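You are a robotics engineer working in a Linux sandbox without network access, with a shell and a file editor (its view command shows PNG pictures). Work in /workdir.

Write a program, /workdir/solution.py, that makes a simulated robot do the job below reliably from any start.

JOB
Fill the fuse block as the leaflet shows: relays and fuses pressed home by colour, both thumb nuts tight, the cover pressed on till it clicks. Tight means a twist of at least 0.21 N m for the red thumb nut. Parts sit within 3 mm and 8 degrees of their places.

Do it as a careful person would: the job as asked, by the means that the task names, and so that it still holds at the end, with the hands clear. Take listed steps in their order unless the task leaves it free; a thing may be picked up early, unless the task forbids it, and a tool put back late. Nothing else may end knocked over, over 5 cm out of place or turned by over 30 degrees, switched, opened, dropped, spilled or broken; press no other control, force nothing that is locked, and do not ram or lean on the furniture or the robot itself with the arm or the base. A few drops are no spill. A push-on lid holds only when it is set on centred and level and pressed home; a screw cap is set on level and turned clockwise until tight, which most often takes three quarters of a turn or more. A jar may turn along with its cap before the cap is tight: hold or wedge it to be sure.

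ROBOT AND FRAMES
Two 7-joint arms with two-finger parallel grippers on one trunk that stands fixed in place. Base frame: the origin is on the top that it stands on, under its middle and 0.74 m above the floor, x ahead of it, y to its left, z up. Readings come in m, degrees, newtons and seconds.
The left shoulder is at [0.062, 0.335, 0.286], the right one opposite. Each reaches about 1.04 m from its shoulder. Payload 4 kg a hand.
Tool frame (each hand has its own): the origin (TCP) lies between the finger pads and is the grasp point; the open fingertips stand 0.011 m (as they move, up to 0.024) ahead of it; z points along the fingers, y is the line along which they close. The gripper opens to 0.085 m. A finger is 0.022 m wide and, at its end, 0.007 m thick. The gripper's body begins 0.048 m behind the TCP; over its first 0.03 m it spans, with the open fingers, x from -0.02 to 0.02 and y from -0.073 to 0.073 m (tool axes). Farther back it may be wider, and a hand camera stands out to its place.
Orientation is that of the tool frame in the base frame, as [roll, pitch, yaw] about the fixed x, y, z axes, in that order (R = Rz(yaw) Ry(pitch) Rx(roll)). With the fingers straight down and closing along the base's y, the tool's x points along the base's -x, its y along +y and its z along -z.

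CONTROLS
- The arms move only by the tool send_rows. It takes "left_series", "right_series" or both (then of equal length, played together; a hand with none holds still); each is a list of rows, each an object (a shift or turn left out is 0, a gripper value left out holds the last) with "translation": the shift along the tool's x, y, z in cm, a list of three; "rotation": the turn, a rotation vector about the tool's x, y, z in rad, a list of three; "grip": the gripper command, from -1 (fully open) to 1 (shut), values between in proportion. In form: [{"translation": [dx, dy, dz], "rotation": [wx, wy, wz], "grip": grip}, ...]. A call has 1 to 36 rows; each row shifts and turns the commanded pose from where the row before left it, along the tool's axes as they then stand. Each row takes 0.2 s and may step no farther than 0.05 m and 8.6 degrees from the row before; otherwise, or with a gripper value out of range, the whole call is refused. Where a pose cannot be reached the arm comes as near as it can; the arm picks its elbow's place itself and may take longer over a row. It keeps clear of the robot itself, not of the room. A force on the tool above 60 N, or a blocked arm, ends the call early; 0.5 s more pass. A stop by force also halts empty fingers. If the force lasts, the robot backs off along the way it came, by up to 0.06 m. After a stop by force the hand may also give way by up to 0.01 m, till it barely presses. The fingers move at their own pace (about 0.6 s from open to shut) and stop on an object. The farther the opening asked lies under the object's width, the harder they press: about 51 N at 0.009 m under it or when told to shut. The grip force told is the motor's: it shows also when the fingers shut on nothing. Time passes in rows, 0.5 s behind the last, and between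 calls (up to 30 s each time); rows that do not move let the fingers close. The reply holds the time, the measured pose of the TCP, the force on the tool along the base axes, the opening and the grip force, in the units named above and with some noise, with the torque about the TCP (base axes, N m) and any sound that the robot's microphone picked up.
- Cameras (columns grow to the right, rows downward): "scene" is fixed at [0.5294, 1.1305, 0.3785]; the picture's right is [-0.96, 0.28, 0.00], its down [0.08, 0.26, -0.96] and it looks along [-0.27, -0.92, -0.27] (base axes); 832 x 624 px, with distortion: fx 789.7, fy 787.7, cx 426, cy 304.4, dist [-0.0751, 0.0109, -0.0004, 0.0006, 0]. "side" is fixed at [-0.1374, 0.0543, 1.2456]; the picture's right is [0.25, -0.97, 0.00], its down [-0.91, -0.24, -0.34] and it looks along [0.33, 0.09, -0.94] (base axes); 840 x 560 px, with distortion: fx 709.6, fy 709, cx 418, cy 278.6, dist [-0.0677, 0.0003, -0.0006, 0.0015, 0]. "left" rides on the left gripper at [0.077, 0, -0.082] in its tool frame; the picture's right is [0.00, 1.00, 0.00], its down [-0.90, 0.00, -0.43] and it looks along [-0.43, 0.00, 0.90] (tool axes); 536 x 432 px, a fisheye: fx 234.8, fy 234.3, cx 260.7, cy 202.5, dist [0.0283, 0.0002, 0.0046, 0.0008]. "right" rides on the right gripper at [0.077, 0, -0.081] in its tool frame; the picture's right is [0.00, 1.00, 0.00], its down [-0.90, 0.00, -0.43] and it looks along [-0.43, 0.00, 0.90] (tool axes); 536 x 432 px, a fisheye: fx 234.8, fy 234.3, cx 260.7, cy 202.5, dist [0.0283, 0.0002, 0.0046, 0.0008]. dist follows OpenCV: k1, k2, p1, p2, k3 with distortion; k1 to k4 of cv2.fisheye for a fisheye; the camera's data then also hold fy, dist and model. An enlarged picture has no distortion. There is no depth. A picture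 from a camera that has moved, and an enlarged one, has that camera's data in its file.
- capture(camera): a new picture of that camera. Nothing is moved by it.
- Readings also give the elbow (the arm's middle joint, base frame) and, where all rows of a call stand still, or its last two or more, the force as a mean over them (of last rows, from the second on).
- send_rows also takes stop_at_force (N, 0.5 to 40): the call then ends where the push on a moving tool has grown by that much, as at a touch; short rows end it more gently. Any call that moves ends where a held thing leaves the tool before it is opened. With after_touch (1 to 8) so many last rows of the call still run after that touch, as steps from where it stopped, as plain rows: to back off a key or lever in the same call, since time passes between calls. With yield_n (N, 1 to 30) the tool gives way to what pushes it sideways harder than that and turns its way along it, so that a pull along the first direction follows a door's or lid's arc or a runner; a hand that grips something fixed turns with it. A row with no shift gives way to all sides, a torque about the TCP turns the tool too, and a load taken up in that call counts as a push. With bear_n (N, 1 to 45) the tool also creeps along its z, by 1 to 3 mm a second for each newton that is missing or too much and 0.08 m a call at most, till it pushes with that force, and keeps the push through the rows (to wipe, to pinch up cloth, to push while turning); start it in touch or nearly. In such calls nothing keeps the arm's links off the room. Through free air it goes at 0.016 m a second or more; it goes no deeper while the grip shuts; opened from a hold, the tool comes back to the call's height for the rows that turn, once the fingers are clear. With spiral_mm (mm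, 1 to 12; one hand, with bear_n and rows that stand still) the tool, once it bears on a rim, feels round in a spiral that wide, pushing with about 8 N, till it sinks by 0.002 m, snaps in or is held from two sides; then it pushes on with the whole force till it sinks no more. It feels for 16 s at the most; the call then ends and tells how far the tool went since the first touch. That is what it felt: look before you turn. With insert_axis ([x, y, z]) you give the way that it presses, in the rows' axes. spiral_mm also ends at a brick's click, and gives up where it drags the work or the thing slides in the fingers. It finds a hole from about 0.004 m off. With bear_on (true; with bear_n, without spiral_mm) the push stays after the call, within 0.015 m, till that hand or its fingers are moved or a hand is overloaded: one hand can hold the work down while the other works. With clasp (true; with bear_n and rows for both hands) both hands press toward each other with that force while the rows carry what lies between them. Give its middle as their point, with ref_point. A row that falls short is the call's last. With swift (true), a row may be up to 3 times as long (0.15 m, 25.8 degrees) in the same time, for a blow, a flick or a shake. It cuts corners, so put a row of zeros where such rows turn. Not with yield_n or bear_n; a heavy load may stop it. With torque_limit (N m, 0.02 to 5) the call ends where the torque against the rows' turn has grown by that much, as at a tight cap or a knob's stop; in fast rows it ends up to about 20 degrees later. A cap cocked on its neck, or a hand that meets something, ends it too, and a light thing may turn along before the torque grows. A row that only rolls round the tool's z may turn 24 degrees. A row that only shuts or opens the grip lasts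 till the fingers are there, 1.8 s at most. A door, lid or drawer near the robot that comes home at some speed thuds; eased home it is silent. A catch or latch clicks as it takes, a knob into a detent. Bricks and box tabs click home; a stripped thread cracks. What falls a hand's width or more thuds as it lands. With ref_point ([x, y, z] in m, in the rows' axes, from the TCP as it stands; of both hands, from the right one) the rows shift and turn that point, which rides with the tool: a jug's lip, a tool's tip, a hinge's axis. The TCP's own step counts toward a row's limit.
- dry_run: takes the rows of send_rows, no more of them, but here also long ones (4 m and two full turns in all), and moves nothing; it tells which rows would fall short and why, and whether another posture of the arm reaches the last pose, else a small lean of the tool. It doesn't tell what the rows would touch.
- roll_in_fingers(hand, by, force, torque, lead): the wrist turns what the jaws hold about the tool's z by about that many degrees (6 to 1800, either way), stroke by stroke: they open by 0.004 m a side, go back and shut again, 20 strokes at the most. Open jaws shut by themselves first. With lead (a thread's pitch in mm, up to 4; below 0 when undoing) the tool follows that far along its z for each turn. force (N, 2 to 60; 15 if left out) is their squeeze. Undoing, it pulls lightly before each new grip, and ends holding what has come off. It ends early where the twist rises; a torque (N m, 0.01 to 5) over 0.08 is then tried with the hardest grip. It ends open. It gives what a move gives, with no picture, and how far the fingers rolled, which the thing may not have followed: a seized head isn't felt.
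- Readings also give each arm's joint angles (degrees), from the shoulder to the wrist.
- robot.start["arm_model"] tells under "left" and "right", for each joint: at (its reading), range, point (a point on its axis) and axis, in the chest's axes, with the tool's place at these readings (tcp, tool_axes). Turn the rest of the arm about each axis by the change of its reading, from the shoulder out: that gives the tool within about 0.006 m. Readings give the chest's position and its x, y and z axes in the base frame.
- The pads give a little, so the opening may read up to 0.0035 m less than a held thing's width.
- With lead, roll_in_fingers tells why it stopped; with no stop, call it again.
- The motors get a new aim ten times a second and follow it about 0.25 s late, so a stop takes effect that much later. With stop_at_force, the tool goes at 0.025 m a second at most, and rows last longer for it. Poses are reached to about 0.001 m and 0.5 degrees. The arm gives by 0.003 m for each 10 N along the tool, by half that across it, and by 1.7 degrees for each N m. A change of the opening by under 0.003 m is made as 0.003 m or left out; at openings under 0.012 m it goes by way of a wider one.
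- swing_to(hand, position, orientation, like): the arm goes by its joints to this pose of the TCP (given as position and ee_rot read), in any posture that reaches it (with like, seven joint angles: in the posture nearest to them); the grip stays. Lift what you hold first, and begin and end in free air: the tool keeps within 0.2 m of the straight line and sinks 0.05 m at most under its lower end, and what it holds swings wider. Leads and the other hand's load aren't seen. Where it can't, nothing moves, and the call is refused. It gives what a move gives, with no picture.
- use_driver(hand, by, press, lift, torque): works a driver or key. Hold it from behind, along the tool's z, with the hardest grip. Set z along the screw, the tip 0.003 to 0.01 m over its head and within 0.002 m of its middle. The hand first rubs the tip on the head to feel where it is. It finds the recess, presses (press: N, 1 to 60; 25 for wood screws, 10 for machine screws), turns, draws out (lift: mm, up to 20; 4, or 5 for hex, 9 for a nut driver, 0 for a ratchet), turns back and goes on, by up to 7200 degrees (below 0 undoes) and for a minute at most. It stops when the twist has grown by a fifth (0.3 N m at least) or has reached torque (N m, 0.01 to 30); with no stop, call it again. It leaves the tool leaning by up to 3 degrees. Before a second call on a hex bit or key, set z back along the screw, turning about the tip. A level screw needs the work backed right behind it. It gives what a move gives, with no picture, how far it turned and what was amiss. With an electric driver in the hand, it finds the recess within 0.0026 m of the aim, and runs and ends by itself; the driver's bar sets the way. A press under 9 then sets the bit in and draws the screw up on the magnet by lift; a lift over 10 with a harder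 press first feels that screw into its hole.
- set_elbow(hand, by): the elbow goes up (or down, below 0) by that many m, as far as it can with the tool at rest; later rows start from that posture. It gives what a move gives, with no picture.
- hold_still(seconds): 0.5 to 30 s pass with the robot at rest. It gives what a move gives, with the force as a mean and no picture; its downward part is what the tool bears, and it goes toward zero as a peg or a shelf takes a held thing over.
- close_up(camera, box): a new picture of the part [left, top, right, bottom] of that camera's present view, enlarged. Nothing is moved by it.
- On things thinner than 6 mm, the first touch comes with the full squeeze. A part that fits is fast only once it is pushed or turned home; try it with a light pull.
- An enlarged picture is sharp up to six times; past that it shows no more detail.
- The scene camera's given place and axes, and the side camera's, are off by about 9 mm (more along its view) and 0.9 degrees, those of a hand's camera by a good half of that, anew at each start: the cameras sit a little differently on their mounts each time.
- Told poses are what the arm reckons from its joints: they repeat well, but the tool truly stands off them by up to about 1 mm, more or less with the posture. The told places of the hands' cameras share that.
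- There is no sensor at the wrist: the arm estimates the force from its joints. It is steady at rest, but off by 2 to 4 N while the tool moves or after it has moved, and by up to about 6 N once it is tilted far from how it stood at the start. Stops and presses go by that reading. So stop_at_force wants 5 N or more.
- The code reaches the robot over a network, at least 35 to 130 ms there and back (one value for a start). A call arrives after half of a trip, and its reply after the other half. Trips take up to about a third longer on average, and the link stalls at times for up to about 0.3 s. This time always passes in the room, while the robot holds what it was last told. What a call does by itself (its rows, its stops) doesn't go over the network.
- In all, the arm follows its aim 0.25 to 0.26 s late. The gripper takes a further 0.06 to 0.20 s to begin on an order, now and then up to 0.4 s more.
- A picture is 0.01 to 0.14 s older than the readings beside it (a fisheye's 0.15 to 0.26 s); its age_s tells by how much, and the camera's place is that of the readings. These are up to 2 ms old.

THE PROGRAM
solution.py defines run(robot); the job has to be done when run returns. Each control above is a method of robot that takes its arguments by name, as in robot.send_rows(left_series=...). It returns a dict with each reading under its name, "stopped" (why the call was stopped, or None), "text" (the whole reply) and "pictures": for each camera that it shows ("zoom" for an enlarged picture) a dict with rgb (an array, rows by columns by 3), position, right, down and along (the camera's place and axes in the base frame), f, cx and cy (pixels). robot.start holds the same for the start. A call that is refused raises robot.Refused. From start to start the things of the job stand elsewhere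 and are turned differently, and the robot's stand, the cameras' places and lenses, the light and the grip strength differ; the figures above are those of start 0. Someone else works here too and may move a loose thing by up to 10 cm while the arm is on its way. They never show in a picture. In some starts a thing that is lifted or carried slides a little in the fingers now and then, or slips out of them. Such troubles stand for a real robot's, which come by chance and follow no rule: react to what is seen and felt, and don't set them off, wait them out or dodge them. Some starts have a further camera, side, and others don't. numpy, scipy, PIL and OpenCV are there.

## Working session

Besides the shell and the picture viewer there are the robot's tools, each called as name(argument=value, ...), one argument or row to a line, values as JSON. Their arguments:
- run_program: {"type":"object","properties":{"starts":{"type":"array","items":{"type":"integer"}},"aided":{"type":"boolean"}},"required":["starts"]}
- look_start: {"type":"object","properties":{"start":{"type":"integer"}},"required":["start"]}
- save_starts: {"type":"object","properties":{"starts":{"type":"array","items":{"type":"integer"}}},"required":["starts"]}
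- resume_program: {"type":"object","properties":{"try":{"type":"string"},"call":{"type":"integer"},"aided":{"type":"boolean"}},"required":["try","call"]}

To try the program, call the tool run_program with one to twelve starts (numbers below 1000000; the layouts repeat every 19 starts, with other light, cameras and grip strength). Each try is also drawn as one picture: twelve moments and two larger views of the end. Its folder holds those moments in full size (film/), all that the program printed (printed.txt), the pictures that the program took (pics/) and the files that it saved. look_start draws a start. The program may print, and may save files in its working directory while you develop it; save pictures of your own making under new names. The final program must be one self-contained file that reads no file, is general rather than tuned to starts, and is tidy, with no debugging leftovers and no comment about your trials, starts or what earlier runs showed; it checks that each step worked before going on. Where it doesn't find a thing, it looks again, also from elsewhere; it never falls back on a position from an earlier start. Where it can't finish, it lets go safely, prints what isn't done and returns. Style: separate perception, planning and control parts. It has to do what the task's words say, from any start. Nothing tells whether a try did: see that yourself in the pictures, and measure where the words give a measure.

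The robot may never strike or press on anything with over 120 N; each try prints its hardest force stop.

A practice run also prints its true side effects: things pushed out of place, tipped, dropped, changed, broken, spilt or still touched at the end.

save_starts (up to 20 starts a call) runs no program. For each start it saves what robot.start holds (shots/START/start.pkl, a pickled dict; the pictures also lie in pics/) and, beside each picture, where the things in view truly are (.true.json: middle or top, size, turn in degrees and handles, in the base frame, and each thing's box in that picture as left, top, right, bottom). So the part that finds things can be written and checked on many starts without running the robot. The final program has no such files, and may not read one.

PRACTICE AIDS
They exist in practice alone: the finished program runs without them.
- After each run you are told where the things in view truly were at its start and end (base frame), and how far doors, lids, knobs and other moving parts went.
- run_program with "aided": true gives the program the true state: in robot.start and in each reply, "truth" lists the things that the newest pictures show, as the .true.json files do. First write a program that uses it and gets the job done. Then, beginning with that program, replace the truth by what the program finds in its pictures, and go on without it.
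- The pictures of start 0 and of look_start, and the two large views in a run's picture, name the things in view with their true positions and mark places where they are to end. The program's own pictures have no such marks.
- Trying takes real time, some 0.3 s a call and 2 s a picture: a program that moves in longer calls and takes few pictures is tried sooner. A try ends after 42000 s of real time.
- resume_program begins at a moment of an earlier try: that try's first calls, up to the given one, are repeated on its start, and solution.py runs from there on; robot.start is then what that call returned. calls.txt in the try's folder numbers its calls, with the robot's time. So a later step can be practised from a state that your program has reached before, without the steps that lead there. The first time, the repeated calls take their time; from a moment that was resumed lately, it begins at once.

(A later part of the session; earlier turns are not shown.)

```bash
cd /workdir && cat src/38_parts.py src/39_scene.py src/40_kin.py
```

```text
# ======================================================================================
# Perception: the small parts
# ======================================================================================

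# For each colour: its range of hues and its least saturation.
HUES = {'red': (-15, 13, 0.3), 'orange': (13, 33, 0.4), 'beige': (33, 45, 0.18), 'yellow': (45, 66, 0.33),
        'green': (108, 149, 0.36), 'teal': (149, 180, 0.33), 'blue': (200, 245, 0.25)}
NEUTRAL = ('black', 'grey')


class Palette:
    """Where a close view shows each colour."""

    def __init__(self, view, per_mm):
        self.view, self.per_mm = view, per_mm
        self.image = cv2.GaussianBlur(view.colours, (0, 0), max(0.8, 0.35 * per_mm))
        hue, saturation, self.value = np.moveaxis(cv2.cvtColor(self.image, cv2.COLOR_RGB2HSV), -1, 0)
        bench = self.value[greenness(self.image) > 0.06]
        self.bench_value = (np.median(bench) if len(bench) > 0.1 * self.value.size
                            else np.percentile(self.value, 75) / 1.7)
        self.masks = {name: ((hue - low) % 360 < high - low) & (saturation > least) & (self.value > 55)
                      for name, (low, high, least) in HUES.items()}
        self.masks['beige'] &= self.value > 0.95 * self.bench_value
        for name, mask in self.masks.items():
            solid = cv2.morphologyEx(np.uint8(mask), cv2.MORPH_OPEN, round_kernel(0.3 * per_mm))
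            self.masks[name] = cv2.morphologyEx(solid, cv2.MORPH_CLOSE, round_kernel(1.5 * per_mm)) > 0
        self.masks.update(dict.fromkeys(NEUTRAL, saturation * self.value < 0.1 * self.value + 5))
        self.plain = cv2.morphologyEx(self.image, cv2.MORPH_OPEN, round_kernel(2.6 * per_mm))    # without lettering

    def blob_centre(self, colour, taken):
        """The middle of the thickest spot of a colour, or None."""
        mask = np.uint8(self.masks[colour] & ~taken)
        depth = cv2.distanceTransform(mask, cv2.DIST_L2, 3)
        if depth.max() < 1.7 * self.per_mm:
            return None
        peak = np.unravel_index(depth.argmax(), depth.shape)
        labels = cv2.connectedComponents(np.uint8(depth > 0.8 * self.per_mm))[1]
        pixels, centre = np.argwhere(labels == labels[peak]), np.array(peak)
        for _ in range(3):
            centre = pixels[np.linalg.norm(pixels - centre, axis=1) < 19 * self.per_mm].mean(0)
        return centre[::-1], labels == labels[peak]

    def plain_faces(self, taken):
        """The middles of colourless, even patches of about a relay's size."""
        plain = cv2.GaussianBlur(np.log(self.plain + 30), (0, 0), 0.5 * self.per_mm)
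        steps = cv2.morphologyEx(plain, cv2.MORPH_GRADIENT, round_kernel(0.7 * self.per_mm)).max(2)
        depth = cv2.distanceTransform(np.uint8((steps < 0.07) & self.masks['grey'] & ~taken), cv2.DIST_L2, 5)
        peaks = (depth == cv2.dilate(depth, round_kernel(9 * self.per_mm))) & (np.abs(depth / self.per_mm - 12) < 5.5)
        return cv2.connectedComponentsWithStats(cv2.dilate(np.uint8(peaks), round_kernel(3 * self.per_mm)))[3][1:]

    def silhouette(self, part):
        """A window round a part's body, and the masks of its inside and its surroundings there."""
        mask = np.uint8(self.view.cover(solids_of([part.body], 'body')))
        left, top, width, height = cv2.boundingRect(mask)
        margin = int(4 * self.per_mm)
        window = np.s_[max(top - margin, 0):top + height + margin, max(left - margin, 0):left + width + margin]
        inward, outward = (cv2.distanceTransform(m, cv2.DIST_L2, 3) / self.per_mm for m in (mask[window], 1 - mask[window]))
        return window, inward > 0.9, (outward > 1.2) & (outward < 3)

    def colour_of(self, part):
        """Which of its kind's colours a part has, lettering and sheen aside; or None."""
        window, inside, _ = self.silhouette(part)
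        pixels = self.image[window][inside]
        chroma = np.ptp(pixels, axis=1)
        hue, saturation, _ = cv2.cvtColor(pixels[chroma >= np.median(chroma)].mean(0)[None, None], cv2.COLOR_RGB2HSV)[0, 0]
        if saturation < 0.17:
            return NEUTRAL[int(self.lightness(part) > 0.8)] if part.kind is RELAY else None
        misses = {name: abs((hue - (low + high) / 2 + 180) % 360 - 180) - (high - low) / 2
                  for name, (low, high, _) in HUES.items() if name in part.kind.colours}
        return min(misses, key=misses.get) if min(misses.values()) < 8 else None

    def fill(self, part, ignored):
        """The share of a part's outline that has its colour, less that of the ground around it."""
        window, inside, around = self.silhouette(part)
        inside, plain = inside & ~ignored[window], self.plain[window]
        if not inside.any():
            return 0.0
        fitting = alike = self.masks[part.colour][window] & ~ignored[window]
        if part.colour in NEUTRAL:
            tone = np.percentile(plain[inside], 65, 0)
            fitting = fitting & (plain.max(2) < 1.25 * tone.max() + 10)
            alike = fitting & (np.abs(plain - tone).max(2) < 0.04 * tone.max() + 2)
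        return fitting[inside].mean() - alike[around].mean()

    def lightness(self, part):
        window, inside, _ = self.silhouette(part)
        return np.percentile(self.value[window][inside], 35) / self.bench_value


def stripe_turned(part, view):
    """A relay's pose, turned about its axis so that its stripe is where the view shows it; or None."""
    length, width, offset = RELAY_STRIPE
    spots = np.array([(x, offset + y, 25) for x in np.linspace(-0.45, 0.45, 15) * length
                      for y in (-0.2 * width, 0.2 * width)]) * MM
    if unit(view.eye - part.middle) @ part.pose[:3, 2] < 0.35:
        return None
    poses = [part.pose @ turn('z', angle) for angle in (0, 90, 180, 270)]
    whiteness = [np.percentile(pick_pixels(view.rgb, view.project(carry(pose, spots))).min(1), 25) for pose in poses]
    second, first = np.argsort(whiteness)[-2:]
    return poses[first] if whiteness[first] > whiteness[second] + 12 else None


class PartFinder:
    """Finds the parts that one close view shows, apart from those that are known already."""
    RESTING = (4, 4, 0.7, 2.5, 2.5, 10)     # how far a guess may be off, in mm and degrees
    PROPPED = (5, 5, 6, 20, 20, 15)
    STANDING = (1.5, 1.5, 0.7, 2, 2, 3)

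    def __init__(self, view, scene, known, kinds=LOOSE_KINDS):
        self.view, self.scene, self.kinds = view, scene, kinds
        self.palette = Palette(view, view.scale(view.on_level(view.size / 2, 0.02)) * MM)
        self.blockers = [(BLOCK, scene.block), (TRAY, scene.tray), *(part.body for part in known)]
        self.covers = [part for part in known if part.kind is COVER]
        small = [part.body for part in known if part.kind is not COVER]
        self.taken = (view.cover(solids_of(small + view.hands + [(STUDS, scene.block)]), 1.2 * self.palette.per_mm)
                      | view.cover(solids_of(scene.fixtures), -6 * self.palette.per_mm))

    def search(self, thorough=False):
        found = [part for kind, place in TRAY_PLACES if (part := self.standing_at(kind, self.scene.tray @ place))]
        for colour in HUES:
            tried = np.zeros_like(self.taken)
            for _ in range(8):
                spot = self.palette.blob_centre(colour, self.taken | tried)
                if spot is None:
                    break
                part = self.explain(spot[0], colour, 0.5)
                if part:
                    found.append(part)
                else:
                    tried |= cv2.dilate(np.uint8(spot[1]), round_kernel(self.palette.per_mm)) > 0
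        dull = [(TRUNK, UPRIGHT), *(part.body for part in self.covers)] + [(BLOCK, self.scene.block)] * (not thorough)
        tray = self.view.cover(solids_of([(TRAY, self.scene.tray)]))
        pale = tray & (self.palette.plain.max(2) > 0.87 * np.median(self.palette.value[tray])) if tray.any() else tray
        for pixel in self.palette.plain_faces(self.taken | pale | self.view.cover(solids_of(dull))):
            part = None if self.taken[int(pixel[1]), int(pixel[0])] else self.explain(pixel, 'grey', 1.0)
            if part:
                found.append(part)
        return found

    def standing_at(self, kind, pose):
        """The part that stands in one of the tray's places, or None."""
        pixels = self.view.project(carry(pose, kind.shape.body_corners))
        if kind not in self.kinds or not self.view.holds(pixels, 4).all():
            return None
        pose = fit_pose(kind.shape, pose, [self.view], self.STANDING, self.blockers, reaches=(2, 1.5, 1, 0.6))
        match = agreement(kind.shape, pose, [self.view], self.blockers)
        part = Part(kind, None, pose, match.quality, [self.view])
        window, inside, _ = self.palette.silhouette(part)
        if match.quality < 0.5 or match.in_sight < 0.5 or self.taken[window][inside].mean() > 0.5:
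            return None
        part.colour = self.palette.colour_of(part)
        return self.accept(part) if part.colour and (kind is not RELAY or stripe_turned(part, self.view) is not None) else None

    def ground(self, pixel, above):
        """The height of what a thing lies on, if a point that far above it is seen at the pixel."""
        tops = [(COVER.shape.solids[1], cover.pose) for cover in self.covers]
        for solid, pose in (*tops, (BLOCK.solids[0], self.scene.block), (TRAY.solids[0], self.scene.tray)):
            top = solid.rings[1]
            x, y, _ = carry(invert(pose), self.view.on_level(pixel, top[0, 2] + above))
            if top[0, 0] < x < top[2, 0] and top[0, 1] < y < top[2, 1]:
                return top[0, 2]
        return 0.0

    def guesses(self, pixel, colour, share):
        """Each way to lie of each kind of that colour, slid onto the picture's edges."""
        for kind in self.kinds:
            for attitude in kind.attitudes if colour in kind.colours else ():
                above = 2 * share * carry(attitude, kind.shape.middle)[2]
                ground = self.ground(pixel, above)
                x, y, _ = self.view.on_level(pixel, ground + above)
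                upright_on_pins = attitude[2, 2] > 0.9 and kind in SOCKETS
                if not upright_on_pins or abs(ground - TRAY_TOP) < MM:
                    sunk = [(TRAY, self.scene.tray)] if upright_on_pins else []
                    pose, gain = slide_onto_edges(kind.shape, shift(x, y, ground) @ attitude, self.view, 5 * MM, sunk)
                    yield gain, Part(kind, colour, pose)

    def explain(self, pixel, colour, share):
        """The part that best explains a spot which lies at that share of its height, or None."""
        guesses = [part for gain, part in sorted(self.guesses(pixel, colour, share), key=lambda g: -g[0]) if gain > 0]
        guesses = [part for part in guesses[:40] if self.palette.fill(part, self.taken) > 0.35]
        groups = {}
        for part in guesses:
            groups.setdefault((part.kind, round(part.pose[2, 2])), []).append(part)
        shortlist = [part for (_, up), group in groups.items() for part in group[:1 if up else 3]]
        results = [self.judge(part, self.RESTING) for part in shortlist]
        if results and max(results, key=lambda r: r[0])[1].quality < 0.72:
            results += [self.judge(part, self.PROPPED, 0.85) for part in shortlist]
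        results = [(score, part) for score, part in results if score > 0]
        return self.accept(max(results, key=lambda r: r[0])[1]) if results else None

    def accept(self, part):
        if part.colour in NEUTRAL:
            part.colour = NEUTRAL[int(self.palette.lightness(part) > 0.8)]
        if part.kind is RELAY and part.pose[2, 2] > 0.7:
            part.pose = first_of(stripe_turned(part, self.view), part.pose)
        self.taken |= self.view.cover(solids_of([part.body]), 1.2 * self.palette.per_mm)
        self.blockers.append(part.body)
        return part

    def judge(self, guess, spread, trust=1.0):
        shape, views = guess.kind.shape, [self.view]
        pose = fit_pose(shape, guess.pose, views, spread, self.blockers, reaches=(2, 1.5, 1, 0.6))
        match = agreement(shape, pose, views, self.blockers)
        part = Part(guess.kind, guess.colour, pose, match.quality, views)
        fill = self.palette.fill(part, self.taken)
        whole = self.view.holds(self.view.project(carry(pose, shape.body_corners))).all()
        sound = (whole and match.quality > 0.58 and match.in_sight > 0.5 and fill > 0.6
                 and room([part.body], self.blockers[2:]) > -2 * MM)
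        if pose[2, 2] < -0.7 and part.kind is not NUT or abs(pose[2, 0]) > 0.7 and part.kind in (MAXI, BLADE):
            trust *= 0.6    # it would hardly come to rest like that
        return trust * match.gain * fill * sound, part


def first_of(*poses):
    return next(pose for pose in poses if pose is not None)


def settled(part, eye):
    """A part's pose, moved along the line of sight onto the top that it rests on; None if there is none."""
    pose, shape = part.pose, part.kind.shape
    axis = np.abs(pose[2, :3]).argmax()
    level = Rotation.align_vectors([UP], [pose[:3, axis] * np.sign(pose[2, axis])])[0]
    if level.magnitude() < np.radians(4):
        pose = frame(part.middle) @ frame(axes=level.as_matrix()) @ frame(-part.middle) @ pose
    low, body_low = (carry(pose, corners)[:, 2].min() for corners in (shape.corners, shape.body_corners))
    gaps = [low, low - TRAY_TOP, *(body_low - place[2, 3] for kind, place in TRAY_PLACES if kind is part.kind)]
    gap, sight = min(gaps, key=abs), eye - part.middle
    return frame(-gap * sight / sight[2]) @ part.pose if abs(gap) < 3 * MM else None


def refit(part, view, blockers):
    """Match a loose part with a new view. Tells whether it is still there; None if the view can't tell."""
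    shape = part.kind.shape
    if Outline(shape, part.pose, view, [*blockers, *view.hands]).in_sight < 0.6:
        return None
    moved = replace(part, pose=fit_pose(shape, part.pose, [view], (2, 2, 0.3, 2.5, 2.5, 6), blockers))
    resting = settled(moved, view.eye)
    if resting is None:
        pose = fit_pose(shape, moved.pose, [*part.views[-2:], view], PartFinder.PROPPED, blockers)
    else:
        pose = fit_pose(shape, resting, [view], (1, 1, 0.1, 2, 2, 3), blockers, reaches=(1, 0.7, 0.5))
    quality = agreement(shape, pose, [view], blockers).quality
    if quality > 0.45:
        part.pose, part.quality, part.views = pose, quality, [*part.views[-2:], view]
    return quality > 0.45


def between_pads(part):
    """A held part's pose in the tool's frame, squared up and centred as the shut jaws force it."""
    axes = part.pose[:3, :3]
    if part.kind is NUT:
        facing = np.array([0.0, 1.0, 0.0]) - axes[1, 2] * axes[:, 2]
    else:
        index = np.abs(axes[1]).argmax()
        facing = axes[:, index] * np.sign(axes[1, index])
    square = Rotation.align_vectors([[0, 1, 0]], [facing])[0].as_matrix()
    middle = carry(part.pose, np.mean(part.kind.shape.bounds, 0))
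    return frame(middle * [1, 0, 1], square) @ frame(-middle) @ part.pose
# ======================================================================================
# Perception: what is known to be where
# ======================================================================================

@dataclass
class Scene:
    fixtures: list                                  # the robot's own feet, the leaflet and clutter
    block: np.ndarray = None
    tray: np.ndarray = None
    loose: list = field(default_factory=list)       # the cover too
    fitted: dict = field(default_factory=dict)      # parts by their seats
    bench: Overhead = None

    def bodies(self, without=None, loose=True):
        large = [(shape, pose) for shape, pose in ((BLOCK, self.block), (TRAY, self.tray)) if pose is not None]
        parts = [*self.fitted.values(), *(self.loose if loose else ())]
        return self.fixtures + large + [part.body for part in parts if part is not without]

    def loose_for(self, seat):
        return [part for part in self.loose if part.kind is seat.kind and part.colour == seat.colour]

    def lacking(self):
        """The kinds and colours of which fewer parts are known than the empty seats need."""
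        needed = Counter((seat.kind, seat.colour) for seat in SEATS if seat not in self.fitted)
        return needed - Counter((part.kind, part.colour) for part in self.loose)

    def free_spots(self, radius):
        """Places on the bare bench with room around a thing of that radius, the most central first."""
        bare = self.bench.bench & ~self.bench.footprints(self.bodies(), 0)
        space = cv2.distanceTransform(np.uint8(bare), cv2.DIST_L2, 3) * Overhead.STEP
        cells = np.argwhere(space[::12, ::12] > radius + 25 * MM) * 12
        spots = self.bench.place(cells)
        return spots[np.argsort(np.linalg.norm(spots - [0.3, 0], axis=1) - np.minimum(space[tuple(cells.T)], radius + 0.05))]
# ======================================================================================
# Planning: the arms' postures
# ======================================================================================

class Chain:
    """One arm as a chain of seven joint axes. Joint angles are in degrees."""

    def __init__(self, model, chest):
        self.at = np.array(model['at'])
        self.low, self.high = np.array(model['range']).T
        self.points = carry(chest, model['point'])
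        self.axes = unit(np.array(model['axis']) @ chest[:3, :3].T)
        tool_axes = Rotation.from_matrix(np.array(model['tool_axes']).T).as_matrix()
        self.tool = chest @ frame(model['tcp'], tool_axes)
        self.crosses = [np.cross(np.eye(3), axis) for axis in self.axes]
        self.stretched, points, axes = self.forward(np.zeros(7))
        self.signs = np.sign(axes[range(7), [2, 1, 2, 1, 2, 1, 2]])
        self.shoulder = np.r_[points[0, :2], points[1, 2]]
        self.links = np.diff([*points[1::2, 2], self.stretched[2, 3]])

    def forward(self, joints):
        """The tool's pose, and a point and the axis of each joint."""
        axes_now, origin = np.eye(3), np.zeros(3)
        points, axes = np.empty((7, 3)), np.empty((7, 3))
        for i, angle in enumerate(np.radians(joints - self.at)):
            cross = self.crosses[i]
            points[i], axes[i] = axes_now @ self.points[i] + origin, axes_now @ self.axes[i]
            axes_now = axes_now @ (np.eye(3) + np.sin(angle) * cross
                                   + (1 - np.cos(angle)) * cross @ cross)
            origin = points[i] - axes_now @ self.points[i]
        return frame(origin, axes_now) @ self.tool, points, axes

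    def rough_postures(self, pose, swivel):
        """The postures of an arm without side offsets, for a given third joint angle."""
        upper, fore, hand = self.links
        wrist = pose[:3, 3] - pose[:3, 2] * hand - self.shoulder
        bend = (wrist @ wrist - upper ** 2 - fore ** 2) / (2 * upper * fore)
        if abs(bend) > 1:
            return []
        elbow = np.arccos(bend)
        a, b, c = carry(turn('z', swivel), [fore * np.sin(elbow), 0, upper + fore * bend])
        if abs(wrist[2]) > np.hypot(a, c):
            return []
        lift = np.arccos(wrist[2] / np.hypot(a, c)) - np.arctan2(a, c)
        pan = np.arctan2(wrist[1], wrist[0]) - np.arctan2(b, a * np.cos(lift) + c * np.sin(lift))
        pan, lift, elbow = np.degrees([pan, lift, elbow])
        forearm = turn('z', pan) @ turn('y', lift) @ turn('z', swivel) @ turn('y', elbow)
        rest = forearm[:3, :3].T @ pose[:3, :3] @ self.stretched[:3, :3].T
        roll, pitch, spin = np.degrees([np.arctan2(rest[1, 2], rest[0, 2]),
                                        np.arccos(np.clip(rest[2, 2], -1, 1)),
                                        np.arctan2(rest[2, 1], -rest[2, 0])])
        return [(np.array([pan, lift, swivel, elbow, *wrist_joints]) * self.signs + 180) % 360 - 180
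                for wrist_joints in ((roll, pitch, spin), (roll + 180, -pitch, spin + 180))]

    def polish(self, joints, pose):
        """The nearby posture that reaches the pose exactly, or None."""
        for _ in range(6):
            now, points, axes = self.forward(joints)
            error = np.r_[pose[:3, 3] - now[:3, 3], now[:3, :3] @ rotation_of(invert(now) @ pose)]
            if np.abs(error).max() < 3e-4:
                return joints
            jacobian = np.vstack([np.cross(axes, now[:3, 3] - points).T, axes.T])
            joints = joints + np.degrees(
                jacobian.T @ np.linalg.solve(jacobian @ jacobian.T + 1e-5 * np.eye(6), error))
        return None

    def strain(self, joints):
        """How awkward a posture is: near a joint's end, near a singularity or twisted."""
        room = np.minimum(joints - self.low, self.high - joints)
        if room.min() < 3:
            return np.inf
        return (np.sum(np.maximum(0, 16 - room) ** 2) / 20 + abs(joints[2]) / 12
                + max(0, 25 - abs(joints[5])) / 5 + max(0, 30 - joints[3]) / 5
                + 4 * (joints[5] < 0))

    def posture(self, pose):
        """The easiest posture for a tool pose and its strain; (None, inf) out of reach."""
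        found = []
        for swivels in ((0,), (-20, 20, -40, 40, -60, 60)):
            found += [q for swivel in swivels for q in self.rough_postures(pose, swivel)]
            found.sort(key=self.strain)
            if not found or self.strain(found[0]) < 2:
                break
        joints = self.polish(found[0], pose) if found else None
        if joints is None or self.strain(joints) == np.inf:
            return None, np.inf
        return joints, self.strain(joints)

    def spine(self, joints):
        """Points along the arm from its shoulder to its gripper."""
        tool, points, _ = self.forward(joints)
        corners = [*points[1::2], carry(tool, [0, 0, -0.14])]
        return np.vstack([np.linspace(a, b, 9) for a, b in zip(corners, corners[1:])])
```

```bash
cd /workdir && cat src/42_route.py src/44_grips.py
```

```text
# ======================================================================================
# Planning: room to move, routes and places to look from
# ======================================================================================

def room(moving, bodies, enough=0.03):
    """The least distance from some bodies to others, but no more than enough."""
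    least = enough
    for pair in itertools.product(moving, bodies):
        (first, first_pose), (second, second_pose) = pair
        apart = np.linalg.norm(carry(first_pose, first.middle) - carry(second_pose, second.middle))
        if apart > first.radius + second.radius + least:
            continue
        for (shape, pose), (other, other_pose) in (pair, pair[::-1]):
            points = carry(invert(other_pose) @ pose, shape.skeleton)
            near = np.all((points > other.bounds[0] - least) & (points < other.bounds[1] + least), 1)
            if near.any():
                least = min(least, other.distances(points[near]).min())
    return least


def lowest(bodies):
    return min(carry(pose, shape.corners)[:, 2].min() for shape, pose in bodies)


def tipped(heading, lean):
    """The turn that tips fingers which point down towards a heading."""
    return turn('z', heading) @ turn('y', -lean) @ turn('z', -heading)


@dataclass
class Stance:
    """A tool pose with the posture that one arm takes for it."""
    arm: 'Arm'
    pose: np.ndarray
    joints: np.ndarray
    strain: float

    @property
    def travel(self):
        return np.abs(self.joints - self.arm.joints).max()


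def stance(arm, pose):
    joints, strain = arm.chain.posture(pose)
    return None if joints is None else Stance(arm, pose, joints, strain)


def arms_apart(first, first_joints, second, second_joints):
    """The least distance between the middle lines of two arms, up to their wrists."""
    a, b = first.chain.spine(first_joints), second.chain.spine(second_joints)
    return np.linalg.norm(a[:, None] - b, axis=2).min()


class Router:
    """Finds ways for one arm between the things, and places from which it sees them."""
    MARGIN = 22 * MM

    def __init__(self, scene):
        self.scene = scene

    def room_at(self, arm, pose, joints, heed_partner=True):
        bodies, partner = self.scene.bodies(), arm.partner
        least = lowest(arm.bodies(pose))
        if heed_partner:
            bodies = bodies + partner.bodies(partner.pose)
            least = min(least, arms_apart(arm, joints, partner, partner.joints) - 0.1)
        return min(least, room(arm.bodies(pose), bodies))

    def route(self, goal):
        """The stances through which an arm swings to its goal, or None."""
        arm = goal.arm
        start = Stance(arm, arm.pose, arm.joints, 0)
        margin = min(self.MARGIN, *(0.7 * self.room_at(arm, end.pose, end.joints) for end in (start, goal)))
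        if self.room_at(arm, goal.pose, goal.joints) < 2 * MM:
            return None

        def raised(end, height):
            return stance(arm, shift(z=max(height - end.pose[2, 3], 0.03)) @ end.pose)

        def detours():
            yield []
            halfway = between(start.pose, goal.pose, 0.5)
            for height in (0.22, 0.34):
                yield [raised(Stance(arm, halfway, None, 0), height)]
                yield [raised(start, height)]
                yield [raised(goal, height)]
                yield [raised(start, height), raised(goal, height)]
            above = stance(arm, downward([0.4, 0.3 * arm.outward, 0.36], heading_of(goal.pose)))
            yield [above]
            yield [raised(start, 0.34), above, raised(goal, 0.34)]

        for detour in detours():
            stops = [start, *detour, goal]
            if all(stops) and all(self.room_at(arm, arm.chain.forward(joints)[0], joints) >= margin
                                  for a, b in zip(stops, stops[1:]) for joints in steps(a.joints, b.joints, 3)):
                return [leg for a, b in zip(stops, stops[1:]) for leg in self.legs(a, b)]
        return None

    @staticmethod
    def legs(start, end):
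        """Split a swing until the tool stays near the straight line in each piece."""
        chain = end.arm.chain
        joints = (start.joints + end.joints) / 2
        middle = Stance(end.arm, chain.forward(joints)[0], joints, 0)
        ends = np.array([start.pose[:3, 3], end.pose[:3, 3]])
        if np.linalg.norm(middle.pose[:3, 3] - ends.mean(0)) < 0.12 and middle.pose[2, 3] > ends[:, 2].min() - 0.03:
            return [end]
        return Router.legs(start, middle) + Router.legs(middle, end)

    def viewpoints(self, arms, target, distance, cost=None):
        """Stances from which a camera sees the target from that far, the handiest first."""
        options = []
        for arm, yaw, lean, slant in itertools.product(arms, range(0, 360, 30), (0, 18, -18, 36), (20, 0)):
            away = target - arm.chain.shoulder
            pose = tipped(np.degrees(np.arctan2(away[1], away[0])), lean) @ downward((0, 0, 0), yaw)
            sight = (pose @ turn('y', -slant))[:3, 2]
            pose[:3, 3] = target - distance * sight - carry(pose, NOMINAL_MOUNT[:3, 3])
            option = stance(arm, pose)
            if option:
                total = option.strain + option.travel / 40 + 8 * (1 + sight[2]) + (cost(pose, sight) if cost else 0)
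                options.append((total, len(options), option))
        for _, _, option in sorted(options):
            eye = carry(option.pose, NOMINAL_MOUNT[:3, 3])
            if (lowest(option.arm.bodies(option.pose)) > 0.09
                    and self.room_at(option.arm, option.pose, option.joints, False) >= self.MARGIN
                    and not hidden(target[None] + 0.02 * UP, eye, self.scene.fixtures).any()):
                yield option


def steps(start, end, stride):
    """Evenly spaced postures after start, up to end."""
    return np.linspace(start, end, int(np.abs(end - start).max() // stride) + 2)[1:]
# ======================================================================================
# Planning: grips, and how a part gets from where it lies to its seat
# ======================================================================================

HOVER = 70 * MM
PAD_WIDTH = 22 * MM
RELEASE = 6 * MM     # how much wider than a fitted part the jaws open to leave it


@dataclass(eq=False)
class Grip:
    """How the jaws take a part: the tool's pose in the part's frame."""
    pose: np.ndarray
    width: float
    cost: float = 0.0
    play: float = 8 * MM

    @property
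    def opening(self):
        return self.width + self.play


def grip_round(shape, tips, cost=0.0, play=8 * MM):
    """The grip with the fingertips at a pose in a shape's frame, centred on what is between the pads."""
    x, y, z = carry(invert(tips), shape.skeleton).T
    held = y[(np.abs(x) < PAD_WIDTH / 2) & (z < -0.3 * MM)]
    if len(held) < 6 or np.ptp(held) > 0.07:
        return None
    return Grip(tips @ shift(y=(held.min() + held.max()) / 2, z=-tip_reach(np.ptp(held))), np.ptp(held), cost, play)


@functools.cache
def fitting_grips(kind):
    """The grips from above with which a part can be put into its seat."""
    yaws = {NUT: range(0, 360, 30), RELAY: range(0, 360, 90)}.get(kind, (0, 180))
    leans = {NUT: (0,), COVER: (0, 12, -12, 24, -24, 36, -36)}.get(kind, (0, 10, -10, 20, -20))
    grips = []
    for yaw, lean, share in itertools.product(yaws, leans, (1, 0.7)):
        depth, slope = share * kind.hold_depth, np.radians(abs(lean))
        corner = np.sign(lean) * min(PAD_WIDTH / 2, depth / 2 / max(np.tan(slope), 0.01))
        tips = (downward([0, 0, kind.shape.high[2] - depth], yaw) @ shift(x=-corner)
                @ turn('y', lean) @ shift(x=np.sign(lean) * PAD_WIDTH / 2))
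        grips.append(grip_round(kind.shape, tips, abs(lean) / 3 + 5 * (1 - share)))
    return grips


def lifting_grips(part):
    """The grips with which a part can be lifted from the way it lies."""
    shape, grips = part.kind.shape, []
    corners = carry(part.pose, shape.corners)
    low, high = corners[:, 2].min(), corners[:, 2].max()
    if part.kind is not NUT:
        closings = [(axis, 6.0 * (number == 2)) for number, axis in enumerate(part.pose[:3, :3].T) if abs(axis[2]) < 0.6]
    elif abs(part.pose[2, 2]) > 0.95:
        closings = [(turn('z', heading)[:3, 0], 0.0) for heading in range(0, 180, 30)]
    else:
        closings = [(unit(np.cross(UP, part.pose[:3, 2])), 0.0)]
    levels = [(0.8 * MM if high - low < 12 * MM else 0.2 * (high - low), 0), (0.62 * (high - low), 1 + 8 * (high - low < 12 * MM))]
    for (closing, dear), (level, shallow), side, offset, lean in itertools.product(
            closings, levels, (1, -1), (0, 6, -6, 11.6, -11.6), (0, 15, -15, 30, -30, 45, -45)):
        across = side * unit(closing * [1, 1, abs(closing[2]) > 0.09])
        down = unit(across[2] * across - UP)
        tips = frame(part.middle, np.c_[np.cross(across, down), across, down])
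        depth = (corners - part.middle) @ down
        pivot = np.sign(lean) * PAD_WIDTH / 2
        tips = (tips @ shift(x=offset * MM - pivot * min(1, (high - low) / PAD_WIDTH / np.tan(np.radians(abs(lean) + 1))),
                             z=depth.max() - level) @ turn('y', lean) @ shift(x=pivot))
        cost = dear + shallow + abs(offset) / 8 + abs(lean) / 6
        grips += [grip_round(shape, invert(part.pose) @ tips, cost + extra, play * MM) for play, extra in ((8, 0), (4, 5))]
    return [grip for grip in grips if grip]


def leaves_room(giving, taking):
    """Whether the other hand can take a part with its grip while one hand holds it."""
    return taking.pose[:3, 2] @ giving.pose[:3, 2] < 0.4 and all(
        room([(hand_shape(first), giving.pose)], [(hand_shape(second), taking.pose)], MM) > 0.7 * MM
        for first, second in ((giving.width, taking.width), (giving.width, taking.opening), (giving.opening, taking.width)))


def above(pose, height):
    """A tool pose drawn up, but not along the line on which the jaws close."""
    return frame(height * unit(UP - pose[2, 1] * pose[:3, 1])) @ pose


def backed(pose, distance):
    return pose @ shift(z=-distance)


def cheapest(options, rest_of_cost, limit=np.inf):
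    """An option of nearly the least total cost, and that cost; the rest is only worked out where it matters.

    options: pairs of a first cost and an option.
    """
    best = None
    for cost, option in sorted(options, key=lambda pair: pair[0]):
        if cost >= limit - 1.5 * (best is not None):
            break
        total = cost + rest_of_cost(option)
        if total < limit:
            best, limit = option, total
    return best, limit if best is not None else np.inf


@dataclass
class Pick:
    """An arm takes up a part, in order to 'fit' it, 'pass' it to the other hand or 'move' it."""
    arm: 'Arm'
    part: Part
    grip: Grip
    purpose: str

    @property
    def pose(self):
        return self.part.pose @ self.grip.pose

    def drawn_back(self, distance):
        """The tool's pose on its way in or out; a part in a slot has to come straight up."""
        return (above if self.purpose == 'fit' else backed)(self.pose, distance)


class Planner:
    """Chooses arms and grips. Costs are in the units of a posture's strain."""
    DETOURS = {'fit': 0.0, 'pass': 9.0, 'move': 30.0}

    def __init__(self, arms, scene):
        self.arms, self.scene = arms, scene
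        self.failures = []      # tool poses at which a step went wrong

    def posture_cost(self, arm, pose, start):
        """The cost of the postures for a short straight way to a pose."""
        first = stance(arm, start)
        last = first and stance(arm, pose)
        if not last or np.abs(first.joints - last.joints).max() > 40:
            return np.inf
        gaps = [gap_between(pose, failure) for failure in self.failures]
        return max(first.strain, last.strain) + first.travel / 90 + 6 * sum(d < 8 * MM and a < 8 for d, a in gaps)

    @staticmethod
    def crowding(grip, drawn_back, bodies, held=()):
        """The cost of the tight places on the open hand's way to a grip."""
        way = [(hand_shape(grip.opening), drawn_back(gap * MM)) for gap in (0, 3, 15, 32, 50, 70)]
        shut = [(hand_shape(grip.width), drawn_back(0))]
        if lowest(shut + way) < 0.4 * MM or room(shut + way[:1], bodies, MM) < 0.4 * MM or room(way[:1], held, MM) < 0.3 * MM:
            return np.inf
        least = room(way[1:], bodies, 3 * MM)
        return 2 * (3 - least / MM) if least > 0.4 * MM else np.inf

    def seating(self, arm, seat, grip):
        """The pose in the block's frame in which an arm with that grip seats a part, and its cost."""
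        def tool(pose):
            return self.scene.block @ pose @ grip.pose

        def first_cost(pose):
            cost = self.posture_cost(arm, tool(pose), above(tool(pose), HOVER))
            return cost + abs(stance(arm, tool(pose)).joints[6]) / 40 if seat.kind is NUT and cost < np.inf else cost

        poses = [seat.pose @ turn('z', twin) for twin in seat.kind.twins]
        bodies = self.scene.bodies(loose=False) if seat.kind is COVER else self.scene.bodies()
        return cheapest([(first_cost(pose), pose) for pose in poses], lambda pose: self.crowding(
            Grip(grip.pose, grip.width, play=RELEASE), functools.partial(above, tool(pose)), bodies))

    def fitting_ways(self, seat):
        """For each arm, the grips with which it can fill a seat, and what each costs."""
        grips = fitting_grips(seat.kind)
        if seat.kind is NUT:
            costs = {arm: self.seating(arm, seat, grips[0])[1] for arm in self.arms}
            ways = {arm: [(grip.cost + costs[arm], grip) for grip in grips] for arm in self.arms}
        else:
            ways = {arm: [(grip.cost + self.seating(arm, seat, grip)[1], grip) for grip in grips] for arm in self.arms}
        return {arm: sorted((way for way in ways[arm] if way[0] < np.inf), key=lambda way: way[0]) for arm in ways}

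    def pick_for(self, seat):
        """The best way to take up one of the loose parts that belong in a seat."""
        parts, ways = self.scene.loose_for(seat), self.fitting_ways(seat)
        best, cost = self.useful_pick(parts, ways)
        if cost > self.DETOURS['move']:
            picks = [Pick(arm, part, grip, 'move') for part in parts for grip in lifting_grips(part) for arm in self.arms]
            move, _ = cheapest([(self.DETOURS['move'] + pick.grip.cost, pick) for pick in picks], self.pick_cost, cost)
            best = move or best
        if best is None:
            raise Setback(f'no grip is free on the {seat.colour} {seat.kind.name}')
        return best

    def adjusted(self, pick, pose):
        """A pick fitted anew to its part, as near as can be to a tool pose; None if it is no longer free."""
        grips = fitting_grips(pick.part.kind) if pick.purpose == 'fit' else lifting_grips(pick.part)
        picks = [replace(pick, grip=grip) for grip in grips if grip.play == pick.grip.play]
        nearest = min(picks, key=lambda other: np.dot(gap_between(other.pose, pose), (1 / MM, 1)), default=None)
        return nearest if nearest and self.pick_cost(nearest) < np.inf else None

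    def pick_cost(self, pick):
        cost = self.posture_cost(pick.arm, pick.pose, pick.drawn_back(HOVER))
        if cost == np.inf:
            return cost
        return cost + self.crowding(pick.grip, pick.drawn_back, self.scene.bodies(without=pick.part), [pick.part.body])

    def useful_pick(self, parts, ways):
        """The best pick after which the part can be fitted, straight away or by the other hand."""
        options = [(cost, Pick(arm, part, grip, 'fit')) for part in parts if part.pose[2, 2] > 0.8
                   for arm in self.arms for cost, grip in ways[arm]]
        best, limit = cheapest(options, self.pick_cost)
        options = [(self.DETOURS['pass'] + grip.cost + ways[arm.partner][0][0], Pick(arm, part, grip, 'pass'))
                   for part in parts if limit > self.DETOURS['pass'] and part.pose[2, 2] <= 0.8
                   for grip in lifting_grips(part) for arm in self.arms if ways[arm.partner] and grip.cost < 8]
        passing, cost = cheapest(options, lambda pick: self.passing_cost(pick, ways[pick.arm.partner]), limit)
        return (passing, cost) if passing else (best, limit)

    def passing_cost(self, pick, ways):
        shallow = fitting_grips(pick.part.kind)[1::2]
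        if not any(leaves_room(pick.grip, grip) for grip in shallow if grip.pose[2, 2] < -0.999):
            return np.inf
        cost = self.pick_cost(pick)
        taking = (dear for dear, grip in ways if cost < np.inf and leaves_room(pick.grip, grip))
        return cost + next(taking, np.inf) - ways[0][0]

    def meeting(self, giver, giving, ways):
        """Where the giving hand best holds a part out to the other one: its tool's pose, and the cost."""
        options = []
        for cost, grip in itertools.islice((way for way in ways if leaves_room(giving, way[1])), 4):
            inward = unit(grip.pose[:3, 2] - giving.pose[:3, 2]) * giver.outward
            total = giving.pose[:3, 2] + grip.pose[:3, 2]
            down = unit(total) if np.linalg.norm(total) > 0.3 else unit(np.cross(inward, giving.pose[:3, 1]))
            axes = np.array([np.cross(inward, -down), inward, -down])
            for x, z, roll in itertools.product((0.34, 0.42), (0.13, 0.19), range(0, 360, 30) if np.linalg.norm(total) < 0.3 else (0, 25, -25)):
                part = shift(x, 0, z) @ turn('y', roll) @ frame(axes=axes)
                options.append((cost + 30 * (z - 0.13) + (abs(roll) == 25), (part, grip)))
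        best, cost = cheapest(options, lambda option: self.meeting_cost(giver, giving, *option))
        return (best[0] @ giving.pose if best else None), cost

    def taking(self, giver, ways):
        """The grip with which the other hand takes over what a hand holds out, or None."""
        giving, taker = giver.load_grip, giver.partner
        poses = {grip: giver.load_in_place.pose @ grip.pose for _, grip in ways}
        options = [(cost + self.posture_cost(taker, poses[grip], backed(poses[grip], HOVER)), grip) for cost, grip in ways]
        return cheapest(options, lambda grip: 0.0 if leaves_room(giving, grip) else np.inf)[0]

    def meeting_cost(self, giver, giving, part, taking):
        hands = [(giver, giving), (giver.partner, taking)]
        cost = sum(self.posture_cost(arm, part @ grip.pose, backed(part @ grip.pose, HOVER)) for arm, grip in hands)
        bodies = [(hand_shape(grip.opening), backed(part @ grip.pose, gap)) for _, grip in hands for gap in (0, HOVER)]
        return cost if cost < np.inf and min(lowest(bodies), room(bodies, self.scene.bodies())) > 25 * MM else np.inf

    def resting_place(self, arm, load, grip, seat=None):
        """A tool pose at which to set a part down on the bare bench; with a seat, so that it can go on there."""
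        ways, options = seat and self.fitting_ways(seat), []
        poses = [attitude @ turn('z', twin) for attitude in load.kind.attitudes for twin in load.kind.twins[:2]]
        poses = [pose for pose in poses[::2] if (pose @ grip.pose)[2, 2] < -0.6]
        for spot in self.scene.free_spots(load.kind.shape.radius)[:25]:
            for pose in poses:
                low = lowest([(load.kind.shape, pose), (hand_shape(grip.width), pose @ grip.pose)])
                part = Part(load.kind, load.colour, shift(*spot, 0.7 * MM - low) @ pose)
                cost = 20 * np.linalg.norm(spot - arm.pose[:2, 3]) + 10 * (1 + (pose @ grip.pose)[2, 2])
                options.append((cost, Pick(arm, part, grip, 'move')))

        def rest_of_cost(place):
            cost = self.pick_cost(place)
            return cost if cost == np.inf or not seat or self.useful_pick([place.part], ways)[1] < self.DETOURS['move'] else np.inf

        for _, place in sorted(options, key=lambda pair: pair[0]):
            if rest_of_cost(place) < 8:
                return place
        raise Setback(f'there is no place to set the {load} down')
```

```bash
cd /workdir && cat src/60_control.py src/70_survey.py
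```

```text
# ======================================================================================
# Control: one arm with its gripper and camera
# ======================================================================================

class Link:
    """The robot and its newest readings."""

    def __init__(self, robot):
        self.robot = robot
        self.reading = robot.start
        self.clicks = 0     # how many snaps and clicks have been heard

    def act(self, control, **arguments):
        try:
            self.reading = getattr(self.robot, control)(**arguments)
        except self.robot.Refused as refusal:
            raise Setback(f'{control} was refused: {refusal}') from None
        self.clicks += bool(re.search(r'heard:.*(snap|click)', self.reading['text']))
        return self.reading


class Arm:
    """One arm. It keeps track of the pose that it was last told, from which rows count."""
    WIDE_OPEN = 0.085

    def __init__(self, link, side):
        start = link.robot.start
        chest = frame(start['chest position'], np.array(start['chest axes']).T)
        self.link, self.side, self.partner = link, side, None
        self.outward = 1 if side == 'left' else -1
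        self.chain = Chain(start['arm_model'][side], chest)
        self.aim = self.pose
        self.mount, self.gains = NOMINAL_MOUNT, np.ones(3)
        self.block = None       # the block's pose as this arm reckons it
        self.load = None        # the part in the fingers, with its pose in the tool's frame
        self.load_width = 0.0

    def read(self, name):
        return self.link.reading[f'{self.side}_{name}']

    @property
    def pose(self):
        axes = Rotation.from_euler('xyz', self.read('ee_rot'), degrees=True).as_matrix()
        return frame(self.read('position'), axes)

    @property
    def joints(self):
        return np.array(self.read('joint angles'))

    @property
    def opening(self):
        return self.read('opening')

    @property
    def holding(self):
        return self.load is not None and abs(self.opening - self.load_width) < 2.5 * MM

    @property
    def load_grip(self):
        return Grip(invert(self.load.pose), self.load_width)

    @property
    def load_in_place(self):
        return replace(self.load, pose=self.pose @ self.load.pose)

    def bodies(self, pose):
        """The hand and what it holds, with the tool at a pose."""
        held = [(self.load.kind.shape, pose @ self.load.pose)] if self.load else []
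        return [(hand_shape(self.opening), pose), *held]

    def rows_for(self, poses):
        moves = [invert(a) @ b for a, b in zip([self.aim] + poses, poses)]
        return [{'translation': (move[:3, 3] * 100).tolist(),
                 'rotation': rotation_of(move).tolist()} for move in moves]

    def follow(self, poses, opening=None, **options):
        """Send the tool through the poses; returns why it was stopped, or None."""
        for first in range(0, len(poses), 36):
            batch = poses[first:first + 36]
            rows = self.rows_for(batch)
            if opening is not None:
                rows[0]['grip'] = float(np.clip(1 - 2 * opening / self.WIDE_OPEN, -1, 1))
            stopped = self.link.act('send_rows', **{f'{self.side}_series': rows}, **options)['stopped']
            distance, angle = gap_between(batch[-1], self.pose)
            astray = stopped or 'bear_n' in options or distance > 4 * MM or angle > 2
            self.aim = self.pose if astray else batch[-1]
            if stopped:
                return stopped
        return None

    def slide(self, goal, stride=0.04, rest=0, **options):
        """Go straight to a pose that has to be reached."""
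        stopped = self.follow(straight(self.aim, goal, stride) + [goal] * rest, **options)
        if stopped or self.aim is not goal and gap_between(self.aim, goal)[0] > MM:
            raise Setback(f'the {self.side} hand did not get through: {stopped or "it fell short"}')

    def bear(self, force, seconds, **options):
        """Push straight down with a force."""
        self.follow([self.aim] * round(seconds / 0.2), bear_n=force, insert_axis=(-self.aim[2, :3]).tolist(), **options)

    def grip(self, opening):
        self.follow([self.aim], opening)

    def settle(self):
        """Stand still until a picture no longer lags behind the readings."""
        self.follow([self.aim] * 2)

    def swing(self, goal):
        angles = Rotation.from_matrix(goal.pose[:3, :3]).as_euler('xyz', degrees=True)
        stopped = self.link.act('swing_to', hand=self.side, position=goal.pose[:3, 3].tolist(),
                                orientation=angles.tolist(), like=goal.joints.tolist())['stopped']
        self.aim = self.pose if stopped else goal.pose
        if stopped:
            raise Setback(f'the {self.side} arm was stopped: {stopped}')

    def view_of(self, picture):
        view = View(picture, self.pose, self.mount, self.opening, self.gains)
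        view.hands.append((hand_shape(self.partner.opening), self.partner.pose))
        return view

    def wide_view(self):
        return self.view_of(self.link.robot.capture(camera=self.side)['pictures'][self.side])

    def close_view(self, target, width):
        """An enlarged picture, about that wide at the target."""
        whole = self.view_of(self.link.robot.start['pictures'][self.side])
        half = max(whole.focal[0] * np.arctan(width / 2 / np.linalg.norm(target - whole.eye)), 24)
        middle = np.clip(whole.project(target), half, whole.size - 1 - half)
        window = np.r_[middle - half, middle + half].round().astype(int).tolist()
        return self.view_of(self.link.robot.close_up(camera=self.side, box=window)['pictures']['zoom'])
# ======================================================================================
# Control: moving about and looking
# ======================================================================================

class Mover:
    """Takes the arms to their stances, and the idle one out of the way."""

    def __init__(self, arms, scene):
        self.arms, self.router = arms, Router(scene)

    @staticmethod
    def home(arm):
        return stance(arm, downward([0.3, 0.66 * arm.outward, 0.36], 30 * arm.outward))

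    def go(self, goal, alone=True):
        """Swing to a stance; the other arm makes way where it has to, unless it has to stay."""
        if goal is None:
            raise Setback('a pose is out of reach')
        arm, partner = goal.arm, goal.arm.partner
        if goal.travel < 0.5:
            return
        route = self.router.route(goal)
        if alone and (route is None or len(route) > 2):
            self.park(partner)
            route = self.router.route(goal)
        if route is None:
            raise Setback(f'the {arm.side} arm finds no free way')
        for leg in route:
            arm.swing(leg)

    def park(self, arm):
        home = self.home(arm)
        if home.travel > 10:
            for leg in self.router.route(home) or []:
                arm.swing(leg)

    def look(self, target, distance, width, arms=None, cost=None):
        """A close view of the target by one of the arms whose hands are empty."""
        arms = arms or [arm for arm in self.arms if not arm.load]
        for option in itertools.islice(self.router.viewpoints(arms, target, distance, cost), 4):
            try:
                self.go(option)
            except Setback:
                continue
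            option.arm.settle()
            return option.arm.close_view(target, width)
        raise Setback(f'no camera gets a view of {np.round(target, 2)}')


class Surveyor:
    """Keeps the scene up to date by looking."""
    TILE = 0.19
    UNSEEN = (Shape([box(900, 2200, 0, 230, 600)], 50), UPRIGHT)    # all that may stand on the bench

    def __init__(self, arms, scene, mover):
        self.arms, self.scene, self.mover = arms, scene, mover

    def begin(self):
        """Find the large things, and how each camera sits on its hand."""
        feet = list(self.scene.fixtures)
        for ahead in (0.35, 0.43, 0.3):
            self.scene.fixtures = [*feet, self.UNSEEN]
            views = self.overview(ahead)
            for block, _ in spot_block(views):
                self.scene.fixtures, self.scene.block, self.scene.tray = list(feet), block, None
                self.scene.tray = spot_tray(views, self.scene.bodies())[0][0]
                self.scene.fixtures.append((LEAFLET, spot_leaflet(views, self.scene.bodies())[0][0]))
                self.scene.fixtures += spot_clutter(views, self.scene.bodies())
                if all(self.calibrate(arm) for arm in self.arms):
                    self.scene.block = between(*(arm.block for arm in self.arms), 0.5)
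                    self.find_tray(views)
                    self.find_cover(views)
                    return
        raise Setback('the fuse block is not to be seen')

    def overview(self, ahead=0.35):
        """Wide views of the whole bench."""
        views = []
        for arm in self.arms[::-1]:
            own = []
            for side in (0.6, 0.36, 0.12):
                self.mover.go(stance(arm, downward([ahead, side * arm.outward, 0.42], 0)))
                arm.settle()
                own.append(arm.wide_view())
            arm.gains = white_balance(own)
            for view in own:
                view.gains = arm.gains
            views += own
        self.scene.bench = Overhead(views, 0.0)
        return views

    def calibrate(self, arm):
        """Look at the block's slots from several sides; tells whether they were there."""
        sightings, tools = [], []
        for _ in range(7):
            view = self.mover.look(carry(self.scene.block, [0, -0.045, SLOT_LEVEL]), 0.22, 0.27, [arm], unlike(tools))
            slots, pixels = match_slots(view, self.scene.block, 30 * MM, 7)
            tools.append(view.tool)
            if len(slots) >= 12:
                sightings.append((view, slots, pixels))
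            if len(sightings) == 4:
                arm.mount, arm.block, error = calibrate(sightings, self.scene.block)
                return error < 0.5 * MM
            if len(tools) - len(sightings) > 2:
                break
        return False

    def locate(self, shape, pose, width):
        """A large thing's pose from a close look at where it seems to be, and that view; or no pose."""
        view = self.mover.look(carry(pose, shape.middle), 0.3, width)
        pose = fit_pose(shape, pose, [view], (10, 10, 0.3, 0.2, 0.2, 5), reaches=(10, 6, 3, 2, 1))
        return pose if agreement(shape, pose, [view]).quality > 0.55 else None, view

    def find_tray(self, views):
        self.scene.tray, last = None, self.scene.tray
        candidates = spot_tray(views, self.scene.bodies(loose=False))
        for self.scene.tray, _ in candidates:
            pose, view = self.locate(TRAY, self.scene.tray, 0.33)
            if pose is not None:
                self.scene.tray = pose
                return self.take_in(view)
        self.scene.tray = candidates[0][0]

    def find_cover(self, views):
        self.scene.loose = [part for part in self.scene.loose if part.kind is not COVER]
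        for guess, _ in spot_cover(views, self.scene.bodies(loose=False)):
            pose, view = self.locate(COVER.shape, guess, 0.36)
            if pose is not None:
                return self.scene.loose.append(Part(COVER, 'black', pose, views=[view]))

    def take_in(self, view, thorough=False):
        """Drop the parts that a close view shows to be gone, and add the new ones in it."""
        scene = self.scene
        scene.loose = [part for part in scene.loose if refit(part, view, scene.bodies(without=part)) is not False]
        scene.loose += PartFinder(view, scene, [*scene.loose, *scene.fitted.values()]).search(thorough)

    def search(self, centre, enough):
        """Look the bench over, outwards from a point and in ever wider rounds, until enough is found."""
        looked = []
        for radius, offset in itertools.product((0.42, 0.8), (0, 0.5)):
            grid = centre[:2] + self.TILE * (np.argwhere(np.ones((9, 9))) - 4 + offset)
            tiles = [tile for tile in grid if np.linalg.norm(tile - centre[:2]) < radius and self.scene.bench.near(tile)
                     and tuple(tile) not in looked]
            last = centre[:2]
            while tiles and not enough():
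                last = tiles.pop(np.argmin([np.linalg.norm(tile - last) + np.linalg.norm(tile - centre[:2]) for tile in tiles]))
                looked.append(tuple(last))
                with contextlib.suppress(Setback):
                    self.take_in(self.mover.look(np.r_[last, 0.01], 0.35, 0.26), thorough=offset > 0)


def unlike(tools):
    """A cost for views with the hand turned as it was before."""
    return lambda pose, sight: sum(12 * max(0, 1 - gap_between(pose, tool)[1] / 80) for tool in tools)
```

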